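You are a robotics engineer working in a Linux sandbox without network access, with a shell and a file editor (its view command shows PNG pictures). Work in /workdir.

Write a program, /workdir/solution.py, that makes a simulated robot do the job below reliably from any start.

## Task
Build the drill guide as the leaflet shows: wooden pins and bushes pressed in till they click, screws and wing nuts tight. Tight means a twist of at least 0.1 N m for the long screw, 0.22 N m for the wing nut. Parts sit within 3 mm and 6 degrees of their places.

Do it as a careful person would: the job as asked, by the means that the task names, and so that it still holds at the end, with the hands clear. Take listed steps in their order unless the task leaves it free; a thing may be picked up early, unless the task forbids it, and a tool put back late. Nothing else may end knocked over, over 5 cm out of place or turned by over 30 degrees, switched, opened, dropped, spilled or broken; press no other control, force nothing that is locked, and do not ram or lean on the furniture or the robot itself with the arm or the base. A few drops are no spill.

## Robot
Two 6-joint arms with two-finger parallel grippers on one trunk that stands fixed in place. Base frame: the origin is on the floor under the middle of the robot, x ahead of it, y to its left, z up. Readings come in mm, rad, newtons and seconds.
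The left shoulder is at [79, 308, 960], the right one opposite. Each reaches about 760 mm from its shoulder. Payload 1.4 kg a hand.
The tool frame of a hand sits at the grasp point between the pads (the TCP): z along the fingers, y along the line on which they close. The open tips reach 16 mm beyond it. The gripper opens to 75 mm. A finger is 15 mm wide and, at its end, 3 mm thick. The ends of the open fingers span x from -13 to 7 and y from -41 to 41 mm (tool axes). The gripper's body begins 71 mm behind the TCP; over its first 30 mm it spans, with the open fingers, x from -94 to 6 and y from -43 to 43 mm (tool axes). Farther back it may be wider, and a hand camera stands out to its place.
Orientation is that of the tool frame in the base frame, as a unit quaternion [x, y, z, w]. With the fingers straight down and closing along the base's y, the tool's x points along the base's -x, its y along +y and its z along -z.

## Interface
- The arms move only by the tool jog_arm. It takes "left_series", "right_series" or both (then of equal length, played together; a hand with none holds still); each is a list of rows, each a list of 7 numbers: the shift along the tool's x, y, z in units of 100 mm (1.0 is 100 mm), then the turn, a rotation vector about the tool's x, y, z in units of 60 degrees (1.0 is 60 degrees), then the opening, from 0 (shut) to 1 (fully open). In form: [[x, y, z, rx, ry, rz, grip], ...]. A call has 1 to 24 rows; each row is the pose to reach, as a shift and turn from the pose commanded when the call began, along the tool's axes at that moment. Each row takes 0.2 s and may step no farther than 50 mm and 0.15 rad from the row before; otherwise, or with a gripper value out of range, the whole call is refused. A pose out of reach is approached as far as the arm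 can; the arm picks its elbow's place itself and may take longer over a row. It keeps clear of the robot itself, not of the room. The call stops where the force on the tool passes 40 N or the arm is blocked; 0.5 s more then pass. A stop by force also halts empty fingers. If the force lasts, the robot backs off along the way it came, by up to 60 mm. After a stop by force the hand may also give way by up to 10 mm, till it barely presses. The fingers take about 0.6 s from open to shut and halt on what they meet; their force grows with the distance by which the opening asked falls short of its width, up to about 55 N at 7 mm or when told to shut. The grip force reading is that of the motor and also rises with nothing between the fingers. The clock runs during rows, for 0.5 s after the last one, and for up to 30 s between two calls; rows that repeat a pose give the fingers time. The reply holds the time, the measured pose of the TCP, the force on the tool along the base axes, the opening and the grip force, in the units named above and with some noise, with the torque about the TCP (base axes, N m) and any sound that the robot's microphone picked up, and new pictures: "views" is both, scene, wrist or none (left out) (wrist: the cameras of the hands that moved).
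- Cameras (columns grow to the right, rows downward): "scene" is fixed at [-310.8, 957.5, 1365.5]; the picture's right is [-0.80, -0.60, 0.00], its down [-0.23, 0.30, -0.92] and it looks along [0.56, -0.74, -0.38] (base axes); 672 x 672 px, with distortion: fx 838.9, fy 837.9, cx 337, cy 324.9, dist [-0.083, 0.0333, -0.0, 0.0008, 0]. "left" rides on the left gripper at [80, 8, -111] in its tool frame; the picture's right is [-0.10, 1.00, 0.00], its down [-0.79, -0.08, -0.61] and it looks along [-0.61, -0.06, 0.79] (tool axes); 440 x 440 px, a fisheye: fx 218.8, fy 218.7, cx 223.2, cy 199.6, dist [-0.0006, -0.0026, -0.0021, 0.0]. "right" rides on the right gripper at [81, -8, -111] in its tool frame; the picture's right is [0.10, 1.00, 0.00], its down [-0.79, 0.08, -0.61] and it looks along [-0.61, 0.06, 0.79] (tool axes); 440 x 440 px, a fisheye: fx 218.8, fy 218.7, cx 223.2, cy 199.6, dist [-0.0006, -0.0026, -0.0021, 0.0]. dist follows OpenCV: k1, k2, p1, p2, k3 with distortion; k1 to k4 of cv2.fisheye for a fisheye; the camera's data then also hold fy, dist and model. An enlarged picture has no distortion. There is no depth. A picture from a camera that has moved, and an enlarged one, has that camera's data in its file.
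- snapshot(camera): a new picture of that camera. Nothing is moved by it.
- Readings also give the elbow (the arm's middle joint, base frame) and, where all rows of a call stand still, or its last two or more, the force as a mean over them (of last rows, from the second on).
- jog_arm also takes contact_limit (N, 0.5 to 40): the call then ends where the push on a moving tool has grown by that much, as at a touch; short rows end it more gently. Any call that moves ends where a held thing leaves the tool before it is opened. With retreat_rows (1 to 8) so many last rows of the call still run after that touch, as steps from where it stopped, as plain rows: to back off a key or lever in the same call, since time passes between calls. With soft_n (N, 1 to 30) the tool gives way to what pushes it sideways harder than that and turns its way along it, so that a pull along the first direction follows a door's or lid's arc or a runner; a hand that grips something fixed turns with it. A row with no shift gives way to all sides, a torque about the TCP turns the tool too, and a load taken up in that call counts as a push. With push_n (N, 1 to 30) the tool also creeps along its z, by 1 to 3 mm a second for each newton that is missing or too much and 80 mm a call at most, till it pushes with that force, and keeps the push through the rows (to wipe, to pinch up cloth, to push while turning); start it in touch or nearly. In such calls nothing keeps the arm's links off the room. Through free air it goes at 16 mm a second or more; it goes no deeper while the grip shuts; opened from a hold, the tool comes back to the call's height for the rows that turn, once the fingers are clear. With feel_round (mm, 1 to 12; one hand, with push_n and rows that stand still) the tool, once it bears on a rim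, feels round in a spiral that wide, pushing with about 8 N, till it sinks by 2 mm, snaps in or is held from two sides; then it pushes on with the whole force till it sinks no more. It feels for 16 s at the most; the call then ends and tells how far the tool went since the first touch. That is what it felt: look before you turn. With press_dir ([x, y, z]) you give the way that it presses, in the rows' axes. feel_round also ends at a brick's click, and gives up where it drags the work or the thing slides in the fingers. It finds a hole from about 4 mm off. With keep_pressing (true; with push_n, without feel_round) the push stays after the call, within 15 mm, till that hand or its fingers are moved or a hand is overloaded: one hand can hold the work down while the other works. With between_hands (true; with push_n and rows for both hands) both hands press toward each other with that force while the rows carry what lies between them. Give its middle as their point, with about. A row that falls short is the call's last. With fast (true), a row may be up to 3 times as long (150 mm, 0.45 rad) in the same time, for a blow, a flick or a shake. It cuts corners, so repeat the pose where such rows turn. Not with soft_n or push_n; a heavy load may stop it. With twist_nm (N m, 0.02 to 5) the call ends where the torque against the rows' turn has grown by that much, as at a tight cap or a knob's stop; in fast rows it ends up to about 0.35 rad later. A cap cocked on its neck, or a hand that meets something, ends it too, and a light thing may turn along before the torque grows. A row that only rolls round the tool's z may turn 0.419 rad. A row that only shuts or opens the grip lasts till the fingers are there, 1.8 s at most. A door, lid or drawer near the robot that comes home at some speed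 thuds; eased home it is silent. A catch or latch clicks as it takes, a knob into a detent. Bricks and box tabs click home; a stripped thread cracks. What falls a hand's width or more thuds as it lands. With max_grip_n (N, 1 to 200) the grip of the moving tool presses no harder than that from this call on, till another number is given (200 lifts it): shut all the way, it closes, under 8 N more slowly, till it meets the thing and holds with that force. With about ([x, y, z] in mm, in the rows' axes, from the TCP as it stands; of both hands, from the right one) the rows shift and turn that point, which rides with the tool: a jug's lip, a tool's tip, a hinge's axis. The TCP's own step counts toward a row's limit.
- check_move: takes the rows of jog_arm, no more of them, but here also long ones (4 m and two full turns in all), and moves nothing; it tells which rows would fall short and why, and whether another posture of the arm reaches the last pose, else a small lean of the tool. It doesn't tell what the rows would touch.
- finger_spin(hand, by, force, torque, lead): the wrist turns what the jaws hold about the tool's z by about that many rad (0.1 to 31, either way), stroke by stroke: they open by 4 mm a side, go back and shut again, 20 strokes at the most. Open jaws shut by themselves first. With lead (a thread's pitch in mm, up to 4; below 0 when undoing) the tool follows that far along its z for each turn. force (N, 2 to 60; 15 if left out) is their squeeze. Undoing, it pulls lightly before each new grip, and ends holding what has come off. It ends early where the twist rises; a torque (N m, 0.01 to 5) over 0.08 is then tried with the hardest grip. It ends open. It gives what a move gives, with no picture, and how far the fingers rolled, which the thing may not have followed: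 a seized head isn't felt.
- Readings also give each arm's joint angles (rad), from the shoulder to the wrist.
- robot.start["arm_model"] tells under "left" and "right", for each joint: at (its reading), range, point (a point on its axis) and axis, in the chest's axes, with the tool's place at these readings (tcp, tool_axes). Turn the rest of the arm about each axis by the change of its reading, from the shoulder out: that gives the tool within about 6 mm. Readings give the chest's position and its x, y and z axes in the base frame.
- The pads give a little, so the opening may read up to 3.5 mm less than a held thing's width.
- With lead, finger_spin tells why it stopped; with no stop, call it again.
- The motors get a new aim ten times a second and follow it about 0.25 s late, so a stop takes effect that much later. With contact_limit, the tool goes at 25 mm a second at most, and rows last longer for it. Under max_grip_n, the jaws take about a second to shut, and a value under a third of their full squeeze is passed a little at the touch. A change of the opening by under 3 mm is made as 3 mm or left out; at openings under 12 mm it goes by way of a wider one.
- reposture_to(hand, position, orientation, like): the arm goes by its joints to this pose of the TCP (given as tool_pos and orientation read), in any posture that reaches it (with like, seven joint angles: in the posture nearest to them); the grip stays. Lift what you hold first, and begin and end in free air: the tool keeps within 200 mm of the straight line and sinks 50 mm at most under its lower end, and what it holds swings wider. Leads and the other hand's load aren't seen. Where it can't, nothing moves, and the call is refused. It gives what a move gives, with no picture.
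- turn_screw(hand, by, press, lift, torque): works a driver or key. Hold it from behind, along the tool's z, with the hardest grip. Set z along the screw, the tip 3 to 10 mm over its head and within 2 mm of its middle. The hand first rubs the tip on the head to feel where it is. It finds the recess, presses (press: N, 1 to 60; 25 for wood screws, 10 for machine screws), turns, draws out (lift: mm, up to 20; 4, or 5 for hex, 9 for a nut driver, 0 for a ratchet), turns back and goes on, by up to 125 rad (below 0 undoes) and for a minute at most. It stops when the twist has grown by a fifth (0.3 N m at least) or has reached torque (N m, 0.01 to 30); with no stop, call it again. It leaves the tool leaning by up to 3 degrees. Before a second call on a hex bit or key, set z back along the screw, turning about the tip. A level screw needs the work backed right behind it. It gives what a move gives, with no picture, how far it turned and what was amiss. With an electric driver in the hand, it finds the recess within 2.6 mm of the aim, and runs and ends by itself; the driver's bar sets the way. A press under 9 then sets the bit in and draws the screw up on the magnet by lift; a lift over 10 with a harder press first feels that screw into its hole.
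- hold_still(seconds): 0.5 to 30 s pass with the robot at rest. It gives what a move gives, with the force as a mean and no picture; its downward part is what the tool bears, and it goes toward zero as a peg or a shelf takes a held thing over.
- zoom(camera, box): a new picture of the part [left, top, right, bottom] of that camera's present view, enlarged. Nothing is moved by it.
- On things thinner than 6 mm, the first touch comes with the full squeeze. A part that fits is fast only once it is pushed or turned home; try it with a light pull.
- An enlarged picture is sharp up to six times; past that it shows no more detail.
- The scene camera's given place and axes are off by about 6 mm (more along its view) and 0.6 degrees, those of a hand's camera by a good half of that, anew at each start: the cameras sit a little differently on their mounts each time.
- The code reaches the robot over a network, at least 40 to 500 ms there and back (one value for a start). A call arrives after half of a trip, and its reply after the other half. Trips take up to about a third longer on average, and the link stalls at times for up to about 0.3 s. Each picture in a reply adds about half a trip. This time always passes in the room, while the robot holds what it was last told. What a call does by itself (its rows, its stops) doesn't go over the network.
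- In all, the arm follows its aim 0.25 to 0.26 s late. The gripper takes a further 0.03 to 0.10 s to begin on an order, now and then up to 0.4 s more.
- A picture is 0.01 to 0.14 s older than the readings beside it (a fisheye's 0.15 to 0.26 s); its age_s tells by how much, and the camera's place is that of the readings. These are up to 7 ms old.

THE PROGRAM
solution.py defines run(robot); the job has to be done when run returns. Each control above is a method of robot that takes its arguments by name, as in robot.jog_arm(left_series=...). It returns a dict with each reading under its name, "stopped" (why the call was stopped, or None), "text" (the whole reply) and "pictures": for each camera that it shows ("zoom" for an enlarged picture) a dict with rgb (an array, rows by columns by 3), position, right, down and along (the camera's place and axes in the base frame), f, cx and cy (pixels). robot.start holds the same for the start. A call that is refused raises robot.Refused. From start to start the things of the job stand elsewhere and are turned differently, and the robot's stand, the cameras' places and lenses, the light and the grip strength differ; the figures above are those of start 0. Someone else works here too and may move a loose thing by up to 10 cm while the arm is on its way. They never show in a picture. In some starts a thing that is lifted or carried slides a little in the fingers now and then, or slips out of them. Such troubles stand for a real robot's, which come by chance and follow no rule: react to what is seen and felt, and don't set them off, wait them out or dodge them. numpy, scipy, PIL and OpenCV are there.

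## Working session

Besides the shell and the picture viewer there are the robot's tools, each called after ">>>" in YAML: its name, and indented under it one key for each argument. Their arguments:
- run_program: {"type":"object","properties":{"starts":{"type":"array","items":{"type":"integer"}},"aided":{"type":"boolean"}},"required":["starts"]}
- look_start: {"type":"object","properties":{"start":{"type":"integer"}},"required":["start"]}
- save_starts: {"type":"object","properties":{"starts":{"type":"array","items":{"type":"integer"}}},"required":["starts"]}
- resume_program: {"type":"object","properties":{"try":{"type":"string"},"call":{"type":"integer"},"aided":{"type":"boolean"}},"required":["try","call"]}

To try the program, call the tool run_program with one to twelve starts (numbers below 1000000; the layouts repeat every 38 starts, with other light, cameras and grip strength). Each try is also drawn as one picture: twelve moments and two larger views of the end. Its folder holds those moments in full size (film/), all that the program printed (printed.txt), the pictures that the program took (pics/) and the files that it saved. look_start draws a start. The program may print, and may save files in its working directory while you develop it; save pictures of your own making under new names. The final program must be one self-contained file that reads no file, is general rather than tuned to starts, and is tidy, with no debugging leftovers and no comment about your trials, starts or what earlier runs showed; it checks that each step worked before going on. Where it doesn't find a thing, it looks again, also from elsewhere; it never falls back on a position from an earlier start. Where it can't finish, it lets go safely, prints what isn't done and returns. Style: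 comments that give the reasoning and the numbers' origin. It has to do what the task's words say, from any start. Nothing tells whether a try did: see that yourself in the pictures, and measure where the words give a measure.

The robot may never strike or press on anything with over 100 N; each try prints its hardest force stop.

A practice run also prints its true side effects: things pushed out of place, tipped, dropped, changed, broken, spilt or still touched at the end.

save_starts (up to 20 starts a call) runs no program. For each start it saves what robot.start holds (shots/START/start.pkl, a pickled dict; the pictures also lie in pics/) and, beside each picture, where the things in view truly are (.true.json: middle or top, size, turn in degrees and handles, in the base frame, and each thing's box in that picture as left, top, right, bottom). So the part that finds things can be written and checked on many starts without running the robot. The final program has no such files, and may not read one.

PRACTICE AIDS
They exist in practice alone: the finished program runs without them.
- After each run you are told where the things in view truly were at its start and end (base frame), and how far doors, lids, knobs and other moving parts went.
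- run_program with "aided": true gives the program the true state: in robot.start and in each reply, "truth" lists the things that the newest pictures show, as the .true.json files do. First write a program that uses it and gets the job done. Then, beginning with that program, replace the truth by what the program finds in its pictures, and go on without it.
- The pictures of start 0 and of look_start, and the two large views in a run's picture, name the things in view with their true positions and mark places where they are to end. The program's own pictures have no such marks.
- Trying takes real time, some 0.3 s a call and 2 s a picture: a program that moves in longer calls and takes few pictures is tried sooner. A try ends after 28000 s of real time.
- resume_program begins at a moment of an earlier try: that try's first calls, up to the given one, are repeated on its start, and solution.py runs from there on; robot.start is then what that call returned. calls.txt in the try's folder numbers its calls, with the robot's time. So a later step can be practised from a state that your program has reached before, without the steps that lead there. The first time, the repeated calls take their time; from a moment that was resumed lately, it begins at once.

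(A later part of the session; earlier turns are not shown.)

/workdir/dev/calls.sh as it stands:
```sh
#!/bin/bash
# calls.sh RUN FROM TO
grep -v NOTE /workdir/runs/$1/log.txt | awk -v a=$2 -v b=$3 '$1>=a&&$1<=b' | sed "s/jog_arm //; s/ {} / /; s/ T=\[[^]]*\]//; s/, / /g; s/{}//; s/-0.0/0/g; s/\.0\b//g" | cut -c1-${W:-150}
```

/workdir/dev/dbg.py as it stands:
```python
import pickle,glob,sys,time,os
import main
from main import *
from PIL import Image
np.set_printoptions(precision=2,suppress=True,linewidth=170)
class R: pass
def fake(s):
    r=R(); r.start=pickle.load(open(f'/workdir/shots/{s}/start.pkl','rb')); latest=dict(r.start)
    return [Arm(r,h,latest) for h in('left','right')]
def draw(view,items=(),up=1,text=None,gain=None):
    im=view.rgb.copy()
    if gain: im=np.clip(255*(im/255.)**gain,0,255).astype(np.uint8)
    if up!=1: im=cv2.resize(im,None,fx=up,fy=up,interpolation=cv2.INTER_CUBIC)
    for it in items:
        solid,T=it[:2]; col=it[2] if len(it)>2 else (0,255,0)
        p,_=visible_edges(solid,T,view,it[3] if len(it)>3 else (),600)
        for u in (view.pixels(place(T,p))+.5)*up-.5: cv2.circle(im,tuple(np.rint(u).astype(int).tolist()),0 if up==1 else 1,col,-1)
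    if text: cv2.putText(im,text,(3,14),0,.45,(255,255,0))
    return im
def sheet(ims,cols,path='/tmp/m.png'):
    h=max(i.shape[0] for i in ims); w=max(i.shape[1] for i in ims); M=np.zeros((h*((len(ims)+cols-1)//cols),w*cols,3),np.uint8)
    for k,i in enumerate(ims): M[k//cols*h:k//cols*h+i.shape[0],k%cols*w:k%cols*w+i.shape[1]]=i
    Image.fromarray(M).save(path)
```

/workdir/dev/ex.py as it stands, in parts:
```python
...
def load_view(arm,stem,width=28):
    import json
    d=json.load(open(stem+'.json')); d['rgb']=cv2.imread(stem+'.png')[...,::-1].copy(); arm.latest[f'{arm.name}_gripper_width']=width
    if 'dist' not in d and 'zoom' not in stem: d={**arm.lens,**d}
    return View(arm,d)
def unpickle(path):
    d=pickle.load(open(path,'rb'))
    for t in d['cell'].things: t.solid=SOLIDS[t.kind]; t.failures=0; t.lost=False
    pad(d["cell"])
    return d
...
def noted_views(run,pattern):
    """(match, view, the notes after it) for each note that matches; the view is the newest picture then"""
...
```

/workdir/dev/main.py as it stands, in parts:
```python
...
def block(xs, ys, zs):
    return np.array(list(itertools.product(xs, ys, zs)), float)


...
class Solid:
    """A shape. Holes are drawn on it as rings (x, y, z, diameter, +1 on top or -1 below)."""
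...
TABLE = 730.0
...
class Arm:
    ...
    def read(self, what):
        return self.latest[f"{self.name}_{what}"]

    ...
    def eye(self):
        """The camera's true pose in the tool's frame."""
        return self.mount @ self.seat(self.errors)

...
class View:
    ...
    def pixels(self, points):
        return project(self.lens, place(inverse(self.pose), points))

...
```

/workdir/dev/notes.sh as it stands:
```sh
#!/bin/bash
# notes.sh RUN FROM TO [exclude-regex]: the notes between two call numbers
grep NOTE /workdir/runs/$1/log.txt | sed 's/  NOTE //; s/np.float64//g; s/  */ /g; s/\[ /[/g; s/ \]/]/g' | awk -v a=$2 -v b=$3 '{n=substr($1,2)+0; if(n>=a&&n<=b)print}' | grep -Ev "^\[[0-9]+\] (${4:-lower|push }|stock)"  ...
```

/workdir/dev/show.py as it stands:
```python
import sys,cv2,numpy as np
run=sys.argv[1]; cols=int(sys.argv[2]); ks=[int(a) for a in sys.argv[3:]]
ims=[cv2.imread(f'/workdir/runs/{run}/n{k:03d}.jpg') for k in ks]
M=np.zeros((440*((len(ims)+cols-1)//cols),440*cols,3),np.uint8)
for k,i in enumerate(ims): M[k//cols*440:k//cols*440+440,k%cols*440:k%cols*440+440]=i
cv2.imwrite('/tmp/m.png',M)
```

```bash
cd /workdir; dev/notes.sh 081_start41 1325 1362 'lower|work|seek' | cut -c1-100;  dev/notes.sh 081_start41 1462 1532 'lower|work|seek' | cut -c1-100
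```

```text
[1331] push [-0.1 0.6 -0.6] 2.40
[1332] push [-1.3 1.4 -2.3] 6.00
[1333] push [-2.2 1.4 -3.9] 9.70
[1334] push [-2.6 1.6 -5.] 12.50
[1335] push [-3.1 1.8 -5.5] 17.90
[1336] push [-3.9 1.7 -6.7] 21.20
[1337] push [-5.4 2.6 -8.4] 26.00
[1338] push [-7.3 3.5 -13.9] 27.30
[1339] push [-7.3 3.6 -15.] 31.90
[1340] push [-7.5 3.7 -15.3] 33.50
[1341] pressed #199
[1344] high blue bush 0.95 [-0.1 -0. 1.2] #201
[1344] TROUBLE the blue bush is not home
[1346] high blue bush 0.91 [-0.1 -0. 1.2] #203
[1348] high blue bush 0.94 [-0.1 0.2 1.5] #205
[1355] push [0.2 -0.8 -0.8] 3.10
[1356] push [-0.2 -0.4 -2.1] 6.60
[1357] HEARD snap
[1357] push [-0.7 -0.2 -3.5] 8.00
[1358] pressed #206
[1361] high blue bush 0.95 [-0. 0. 0.2] #208
[1361] DONE 8 blue bush t=2487 cpu=348
[1361] plan red bush [589.4 136.3 752.5] 0 [(1.8, 'l', 33, True)]
[1463] high red bush 0.97 [-0.3 0.6 1.] #227
[1470] push [0.1 -0.4 -1.4] 2.80
[1471] push [-1.1 -0.7 -3.3] 6.20
[1472] push [-1.8 -1.4 -5.5] 10.60
[1473] push [-2.3 -1.8 -6.8] 13.20
[1474] push [-3.1 -2.2 -8.] 16.90
[1475] push [-4.8 -3. -11.] 22.50
[1476] push [-5.8 -3.7 -11.9] 24.40
[1477] push [-7.5 -4.4 -17.8] 28.00
[1478] push [-8. -4. -19.2] 32.40
[1479] pressed #228
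[1482] high red bush 0.97 [0.3 0.5 0.9] #230
[1482] TROUBLE the red bush is not home
[1484] high red bush 0.94 [0.6 0.6 0.3] #232
[1486] high red bush 0.97 [0.3 0.2 1.1] #234
[1493] push [0.4 0. -1.7] 3.20
[1494] push [-0.9 -0.6 -3.4] 4.90
[1495] push [-1.4 -1.4 -5.2] 10.60
[1496] push [-2.4 -1.6 -6.5] 13.90
[1497] push [-3. -1.7 -8.] 16.50
[1498] push [-4.1 -2.2 -9.7] 22.20
[1499] push [-5.6 -3. -11.9] 25.00
[1500] push [-7.7 -4.3 -17.8] 27.70
[1501] push [-8.1 -4.1 -19.1] 31.80
[1504] pressed #235
[1507] high red bush 0.97 [0.4 0.3 1.] #237
[1507] TROUBLE the red bush is not home
[1509] high red bush 0.95 [0.7 0.4 0.5] #239
[1511] high red bush 0.97 [0.3 0.2 1.1] #241
[1519] push [1.4 0.3 -1.6] 2.70
[1520] push [-0.6 0.1 -3.7] 5.00
[1521] push [-1.4 0. -5.2] 9.10
[1522] push [-1.9 -0.8 -6.7] 12.90
[1523] push [-1.9 -0.7 -7.8] 17.80
[1524] push [-4. -2. -10.6] 21.70
[1525] push [-4.8 -1.9 -11.7] 25.30
[1526] push [-7. -3. -17.2] 28.40
[1527] HEARD snap
[1529] pressed #242
[1532] high red bush 0.97 [0. 0.2 -0.] #244
[1532] DONE 9 red bush t=2750 cpu=366
[1532] plan blue bush [351.7 293.7 752.5] 0 [(0.4, 'l', 21, True)]
```

```bash
cd /workdir; python dev/show.py 081_start41 4 340 341 343 344 199 228 235 242; dev/calls.sh 081_start41 1469 1479 | cut -c1-110
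```

```text
1469 r n=2 [1.1 0.3 2.8 0 0.1 0 9] -> t=2673.4 p=[472.1 -7.9 827.1] F=[0.4 -0.7 1.7] w=8.7/0.1 {"right joints 
1470 r n=2 [3.5 1.8 3.5 -0.5 0.6 0.1 9] -> t=2674.6 p=[472 -8.3 826.6] F=[0.5 2 2.6] w=8.7/0 {"right joints al
1471 r n=2 [14 7.2 13.6 -1.8 2.6 0.6 9] -> t=2675.7 p=[470.8 -8.6 824.7] F=[1.1 2 6] w=8.7/0.1 {"right joints 
1472 r n=2 [13.6 7 13.6 -1.8 2.5 0.6 9] -> t=2676.8 p=[470 -9.3 822.5] F=[1.7 1.9 10.4] w=8.4/0 {"right joints
1473 r n=2 [13.2 6.6 13.5 -1.7 2.5 0.5 9] -> t=2677.9 p=[469.5 -9.7 821.2] F=[0.7 1.2 13] w=8.7/0 {"right join
1474 r n=2 [12.9 6.5 13.5 -1.7 2.5 0.5 9] -> t=2679.1 p=[468.7 -10 820] F=[-0.6 0.8 16.7] w=8.7/0 {"right join
1475 r n=2 [12.5 6.3 13.5 -1.7 2.4 0.5 9] -> t=2680.2 p=[467 -10.8 817] F=[0.7 2 22.3] w=8.7/0 {"right joints 
1476 r n=2 [12 6 13.4 -1.7 2.4 0.5 9] -> t=2681.4 p=[466 -11.5 816] F=[-2.6 -0.2 24.2] w=8.7/0 {"right joints 
1477 r n=2 [11.7 5.7 13.3 -1.7 2.4 0.5 9] -> t=2682.6 p=[464.2 -12.2 810.2] F=[-5.3 -0.2 27.8] w=8.7/0 {"right
1478 r n=2 [11.1 5.4 13.3 -1.6 2.3 0.5 9] -> t=2683.8 p=[463.7 -11.8 808.8] F=[1.2 2.7 32.2] w=8.7/0 {"right j
1479 zoom r
```

View /tmp/m.png

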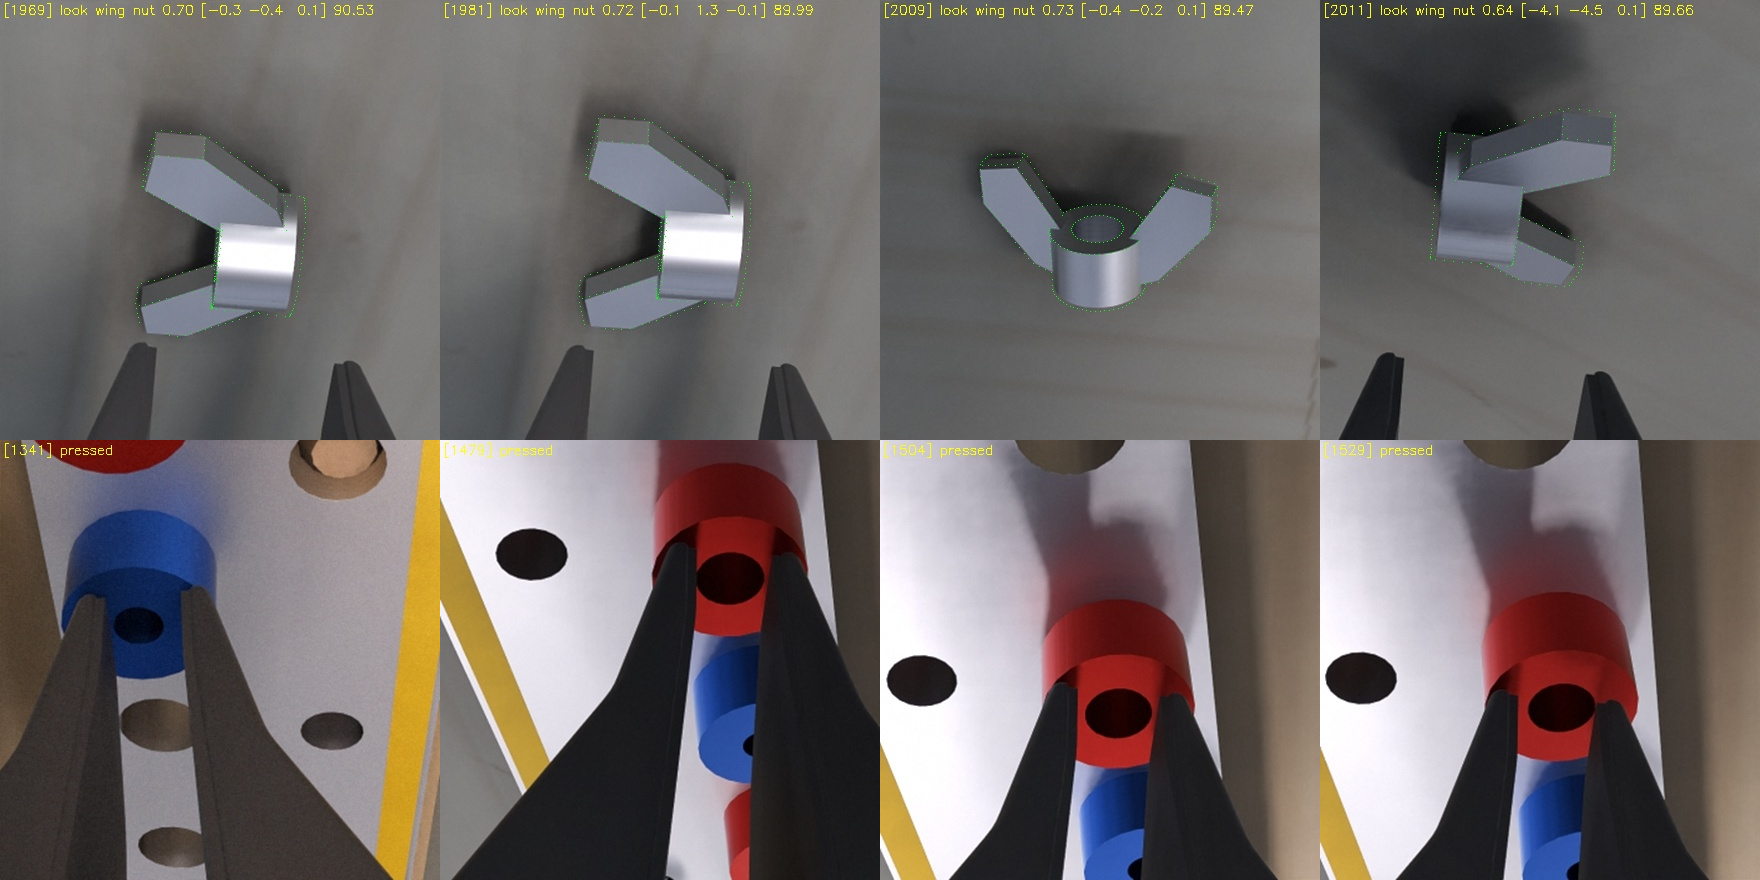

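```bash
cd /workdir; grep -H "calibrated" runs/081_*/log.txt | sed 's/np.float64//g; s/runs.081_//; s/.log.txt: *NOTE//' | cut -c1-150; for r in runs/081_*; do echo -n "$(basename $r) floor: "; grep "NOTE.* floor " $r/log.txt | awk '{printf "%s ",$4}'; echo -n " | felt: "; grep "NOTE.* felt " $r/log.txt | grep -v TROUBLE | awk '{printf "%.0f ",$4}'; echo; done | cut -c1-260; dev/notes.sh 081_start41 100 200 | cut -c1-130 | head -20
```

```text
start14 [94] calibrated 0.48 [-59.8   2.3  -5. ] [-51.5   1.6  -1. ] [(0.77), (0.63), (0.67)]
start16 [93] calibrated 0.47 [-59.5  -0.5   0.5] [-45.3  -0.7  -3.8] [(0.74), (0.63), (0.68)]
start17 [93] calibrated 0.44 [ 57.5 -47.4  -4.2] [ 54.2 -52.7  -1.5] [(0.78), (0.66), (0.69)]
start18 [93] calibrated 0.48 [-45.6 -98.   -1.8] [ -40.4 -103.8   -6.7] [(0.76), (0.64), (0.73)]
start2 [94] calibrated 0.60 [-92.7  49.5  -5.8] [-93.3  49.6  -8.6] [(0.65), (0.55), (0.63)]
start4 [88] calibrated 0.42 [106.3 -52.2  -5.5] [ 99.  -49.7  -1.8] [(0.77), (0.67), (0.69)]
start41 [92] calibrated 0.48 [  1.2 -98.5  -0.2] [   8.  -100.2   -6.7] [(0.75), (0.64), (0.69)]
start44 [87] calibrated 0.44 [92.6 -4.3 -2.9] [105.1  -5.5  -1.3] [(0.76), (0.68), (0.69)]
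start47 [95] calibrated 0.42 [-8.8 50.4 -1.1] [ 2.2 50.4 -4.2] [(0.79), (0.67), (0.7)]
start49 [88] calibrated 0.42 [  50.4 -100.4   -1.9] [  41.5 -102.8   -0.1] [(0.74), (0.66), (0.71)]
start5 [92] calibrated 0.48 [  5.9 -97.7  -3.7] [ -5.4 -98.2  -0.7] [(0.73), (0.67), (0.72)]
start51 [94] calibrated 0.45 [-95.4 -99.3  -8. ] [-110.9 -101.5   -6.1] [(0.78), (0.64), (0.66)]
081_start14 floor: 1.32 1.11 0.54  | felt: -0 -1 2 -1 -1 -1 -1 -0 3 0 1 
081_start16 floor: -0.44 1.08 1.50  | felt: -1 1 2 3 4 -0 -1 -1 -0 -1 -0 -0 1 1 -0 -0 1 1 
081_start17 floor: -28.68 -0.78 -8.54 0.96 0.83  | felt: 1 1 2 2 -1 -1 -1 -1 -1 -0 0 -0 -0 -1 -0 -0 0 -1 
081_start18 floor: -5.71 -0.25 -1.70 -0.44 -27.53 -17.95 -17.24 -16.73 -17.03 -17.00  | felt: -0 -0 
081_start2 floor: 3.06 3.24  | felt: 1 1 4 2 0 -1 -1 0 -1 1 
081_start4 floor: 1.55 0.90 0.45  | felt: 0 -0 6 3 -2 -1 1 -2 -1 -1 1 1 1 0 -1 0 0 -0 
081_start41 floor: 0.38 -0.41 0.00 -0.42 -3.32 3.74 3.53  | felt: 0 0 4 -9 -1 -0 -0 -0 -0 -1 -1 0 -0 1 -0 
081_start44 floor: -27.88 -15.57 0.27 0.55  | felt: 1 1 3 3 -1 -1 -1 -0 -1 -1 -1 1 0 -0 -0 1 0 -0 0 
081_start47 floor:  | felt: 1 1 
081_start49 floor: 0.94 0.26 0.10 1.03  | felt: 0 1 2 1 -1 -1 -1 -1 0 -1 -0 -0 0 -0 -1 0 0 -0 
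081_start5 floor: -2.45 -12.85  | felt: 0 0 3 2 -4 -2 -0 1 0 1 2 -1 -1 -1 -0 -0 
081_start51 floor: -23.44 -22.29 -21.60 -20.13 -20.30 -19.72  | felt: -0 -0 
[105] grip 16.40 18.00 [0.4 0.1 0.3] [-0. -0.4 0.3]
[108] in hand red bush 0.92 [-1.2 -0.7 1.9] [-0.1 0.1 0.] #2
[118] look red bush 0.93 [0.8 0.1 0.] 0.00 #3
[121] look wing nut 0.81 [-1.3 0.9 -0.] 89.95 #4
[126] grip 9.30 11.50 [-0. -0.1 0.] [0.5 -0.1 0.7]
[130] in hand wing nut 0.83 [0.1 -0.2 -1.3] [0.6 1.2 0.3] #5
[141] look wing nut 0.75 [0.3 4.1 -0.] 90.05 #6
[146] look board 0.70 [-0.9 -0.5 0.] 0.00 #7
[152] pulled [-30.6 -0.7 0.] [2.4 1.4 -3.5] 7.10 [1.4, 0.7, -1.0]
[156] look board 0.70 [0.4 0.2 0.4] 0.00 #8
[161] look board 0.68 [-1.4 0.3 -1.2] 0.00 #9
[169] pulled [-18.5 -0.9 -0.] [1.1 -0.1 -2.2] 6.80 [2.0, -0.9, -0.8]
[173] look board 0.70 [0.5 -0.1 -0.6] 0.00 #10
[175] look plate 0.37 [0.1 -0.6 -0.7] 0.00 #11
[175] TROUBLE the plate is not where it was seen
[189] slab guesses [(array([386., -162., 748.]), 0, (0.63)), (array([381., -177., 769.]), 0, (0.24)), (array([386., -131., 748.]),
[191] look plate 0.75 [0.9 1.7 0.5] 0.67 #12
[193] look plate 0.90 [-0.9 -2. -0.8] 0.67 #13
[200] grip 49.60 50 [0.6 0.5 0.9] [0.5 0.1 0.2]
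```

```bash
cd /workdir; grep -n "TROUBLE\|DONE\|FAILED" runs/081_start5/log.txt | cut -c1-110 | sed 's/  NOTE//' | head -14; cat > /tmp/t1.py <<'E'
import sys; sys.path.insert(0,'/workdir/dev')
from ex import *
cell,out=noted_views('081_start2',r'look blue bush .* #(39[678]|400|402|405|408|412)$')
tray=Solid([block((560, 657), (343, 454), (TABLE, 752))])
ims=[]
for m,lv,after in out:
    v=lv(); ims.append(cv2.resize(draw(v,[(tray,np.eye(4),(0,255,0))],text=m.group(1)),(440,440)))
cv2.imwrite('/tmp/m.png',np.vstack([np.hstack(ims[:4]),np.hstack(ims[4:8])])[...,::-1])
E
OMP_NUM_THREADS=1 python /tmp/t1.py
```

```text
498: [362] DONE 0 pin t=636 cpu=81
609: [422] DONE 1 pin t=720 cpu=82
672: [457] DONE 2 fence t=764 cpu=83
720: [485] DONE 3 plate t=800 cpu=84
836: [557] DONE 4 screw t=918 cpu=88
1028: [675] TROUBLE the screw does not come out of its seat
1035: [678] TROUBLE the board does not show where it was seen
1061: [697] TROUBLE the board does not show where it was seen
1087: [716] TROUBLE the board does not show where it was seen
1113: [735] TROUBLE the board does not show where it was seen
1139: [754] TROUBLE the board does not show where it was seen
1140: [754] FAILED 5 screw
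1166: [774] TROUBLE the blue bush is not where it was seen
1204: [799] TROUBLE the board does not show where it was seen
```

View /tmp/m.png

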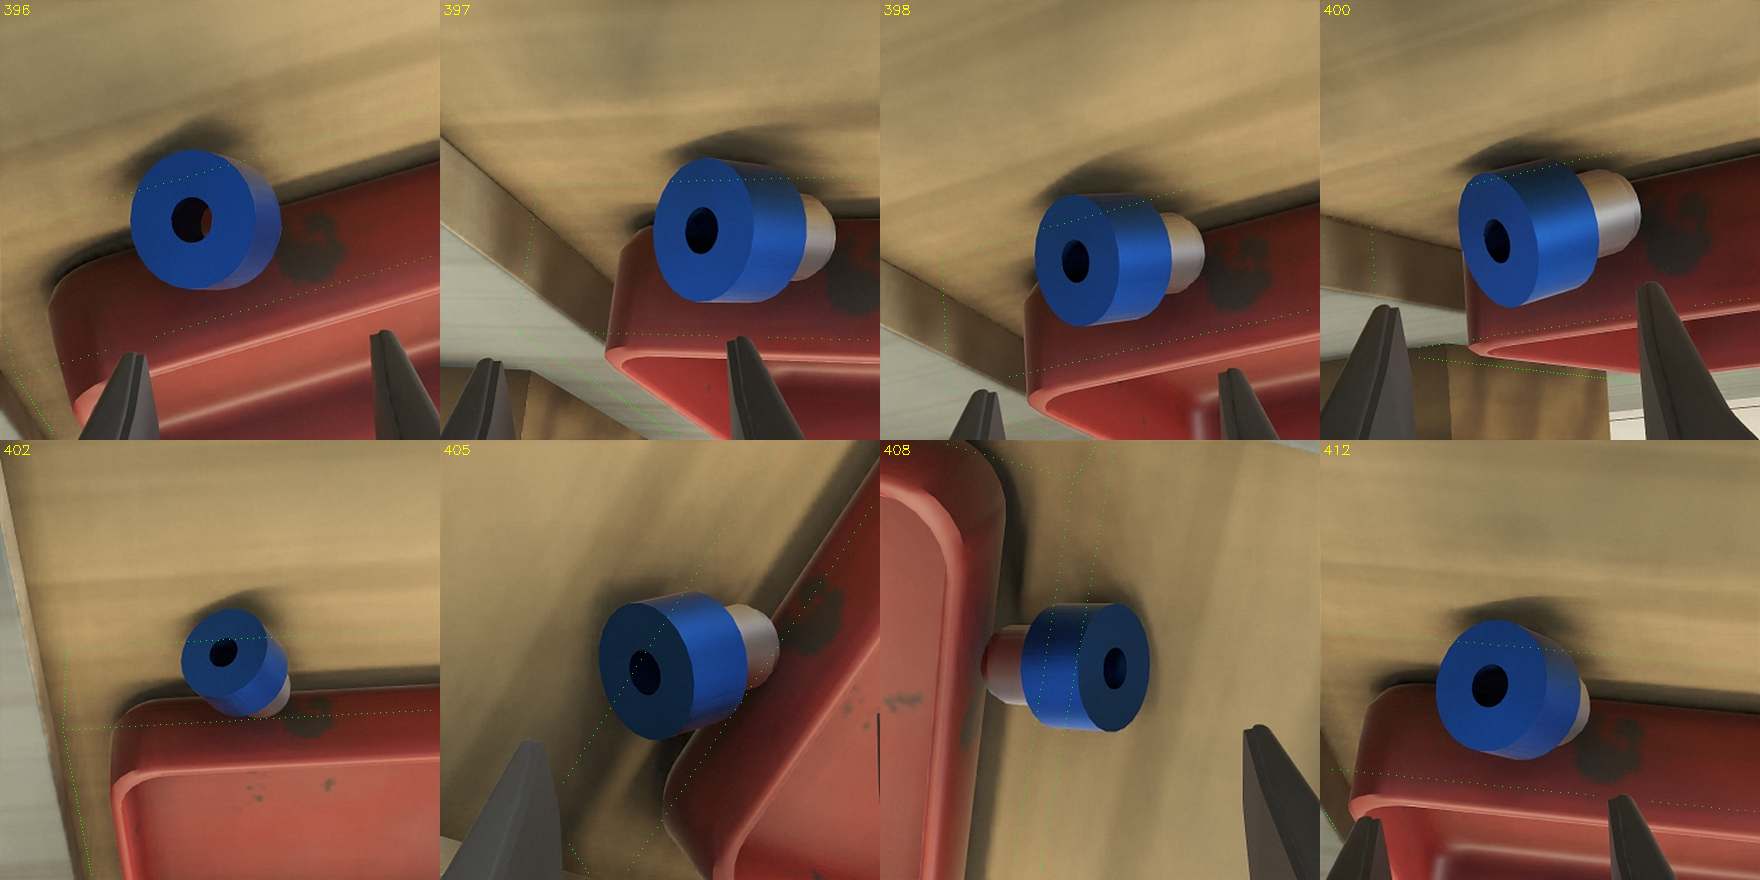

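```bash
cd /workdir; dev/notes.sh 081_start5 625 680 'lower|work|seek|push ' | cut -c1-110; cat > /tmp/t1.py <<'E'
import sys; sys.path.insert(0,'/workdir/dev')
from ex import *
import glob,re
tray=Solid([block((571, 646), (353, 444), (TABLE, 752))])
ims=[]
for run in ('081_start4','081_start17','081_start18','081_start47'):
    d='/workdir/runs/'+run; cell=unpickle(d+'/s-1.pk')['cell']
    fs=sorted(glob.glob(d+'/pics/*.png'),key=lambda f:int(os.path.basename(f).split('_')[0]))
    v=load_view(cell.left,fs[5][:-4],75)
    im=draw(v,[(tray,np.eye(4),(0,255,0))],text=run); k=im.shape[0]/440
    c=(v.pixels(np.array([[600,395,740.]]))[0]*k).astype(int); h=int(75*k)
    c=np.clip(c,h,im.shape[0]-h)
    ims.append(cv2.resize(im[c[1]-h:c[1]+h,c[0]-h:c[0]+h],(440,440)))
L=open('/workdir/runs/081_start5/log.txt').read()
ns=[int(n) for c,n in re.findall(r'\[(\d+)\] (?:high|pushed) .*#(\d+)',L) if 630<int(c)<676][-4:]
print(ns)
for n in ns: ims.append(cv2.imread(f'/workdir/runs/081_start5/n{n:03d}.jpg')[...,::-1])
while len(ims)<8: ims.append(0*ims[0])
cv2.imwrite('/tmp/m.png',np.vstack([np.hstack(ims[:4]),np.hstack(ims[4:8])])[...,::-1])
E
OMP_NUM_THREADS=1 python /tmp/t1.py
```

```text
[626] in hand screw 0.95 [0.2 -0.2 0.] [-0. 0. -0.1] #83
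[635] hop [-0.2 -0.2 -17.9] 17.83 [0. 0. 0.] [0.5 0.2 -0.]
[636] pushed [-0.2 -0.2 -17.9] 17.83 #85
[642] high screw 0.50 [0. 0. 23.7] #87
[642] astray 23.69 [-0.1 -0.1 6.7]
[642] plan screw [486.9 -197.6 802.3] 0 [(3.0, 'r', 15, True)]
[647] high screw 0.87 [0.3 0.4 4.4] #91
[647] plan screw [487.5 -196.3 782.9] 2 [(3.4, 'r', 9, True)]
[650] high screw 0.54 [-0.2 0.4 2.7] #95
[662] floor -12.85 10.83
[667] grip 9.70 11 [0.9 -0.5 -2.1] [2.6 0.4 -0.2]
[675] TROUBLE the screw does not come out of its seat
[678] TROUBLE the board does not show where it was seen
[85, 87, 91, 95]
```

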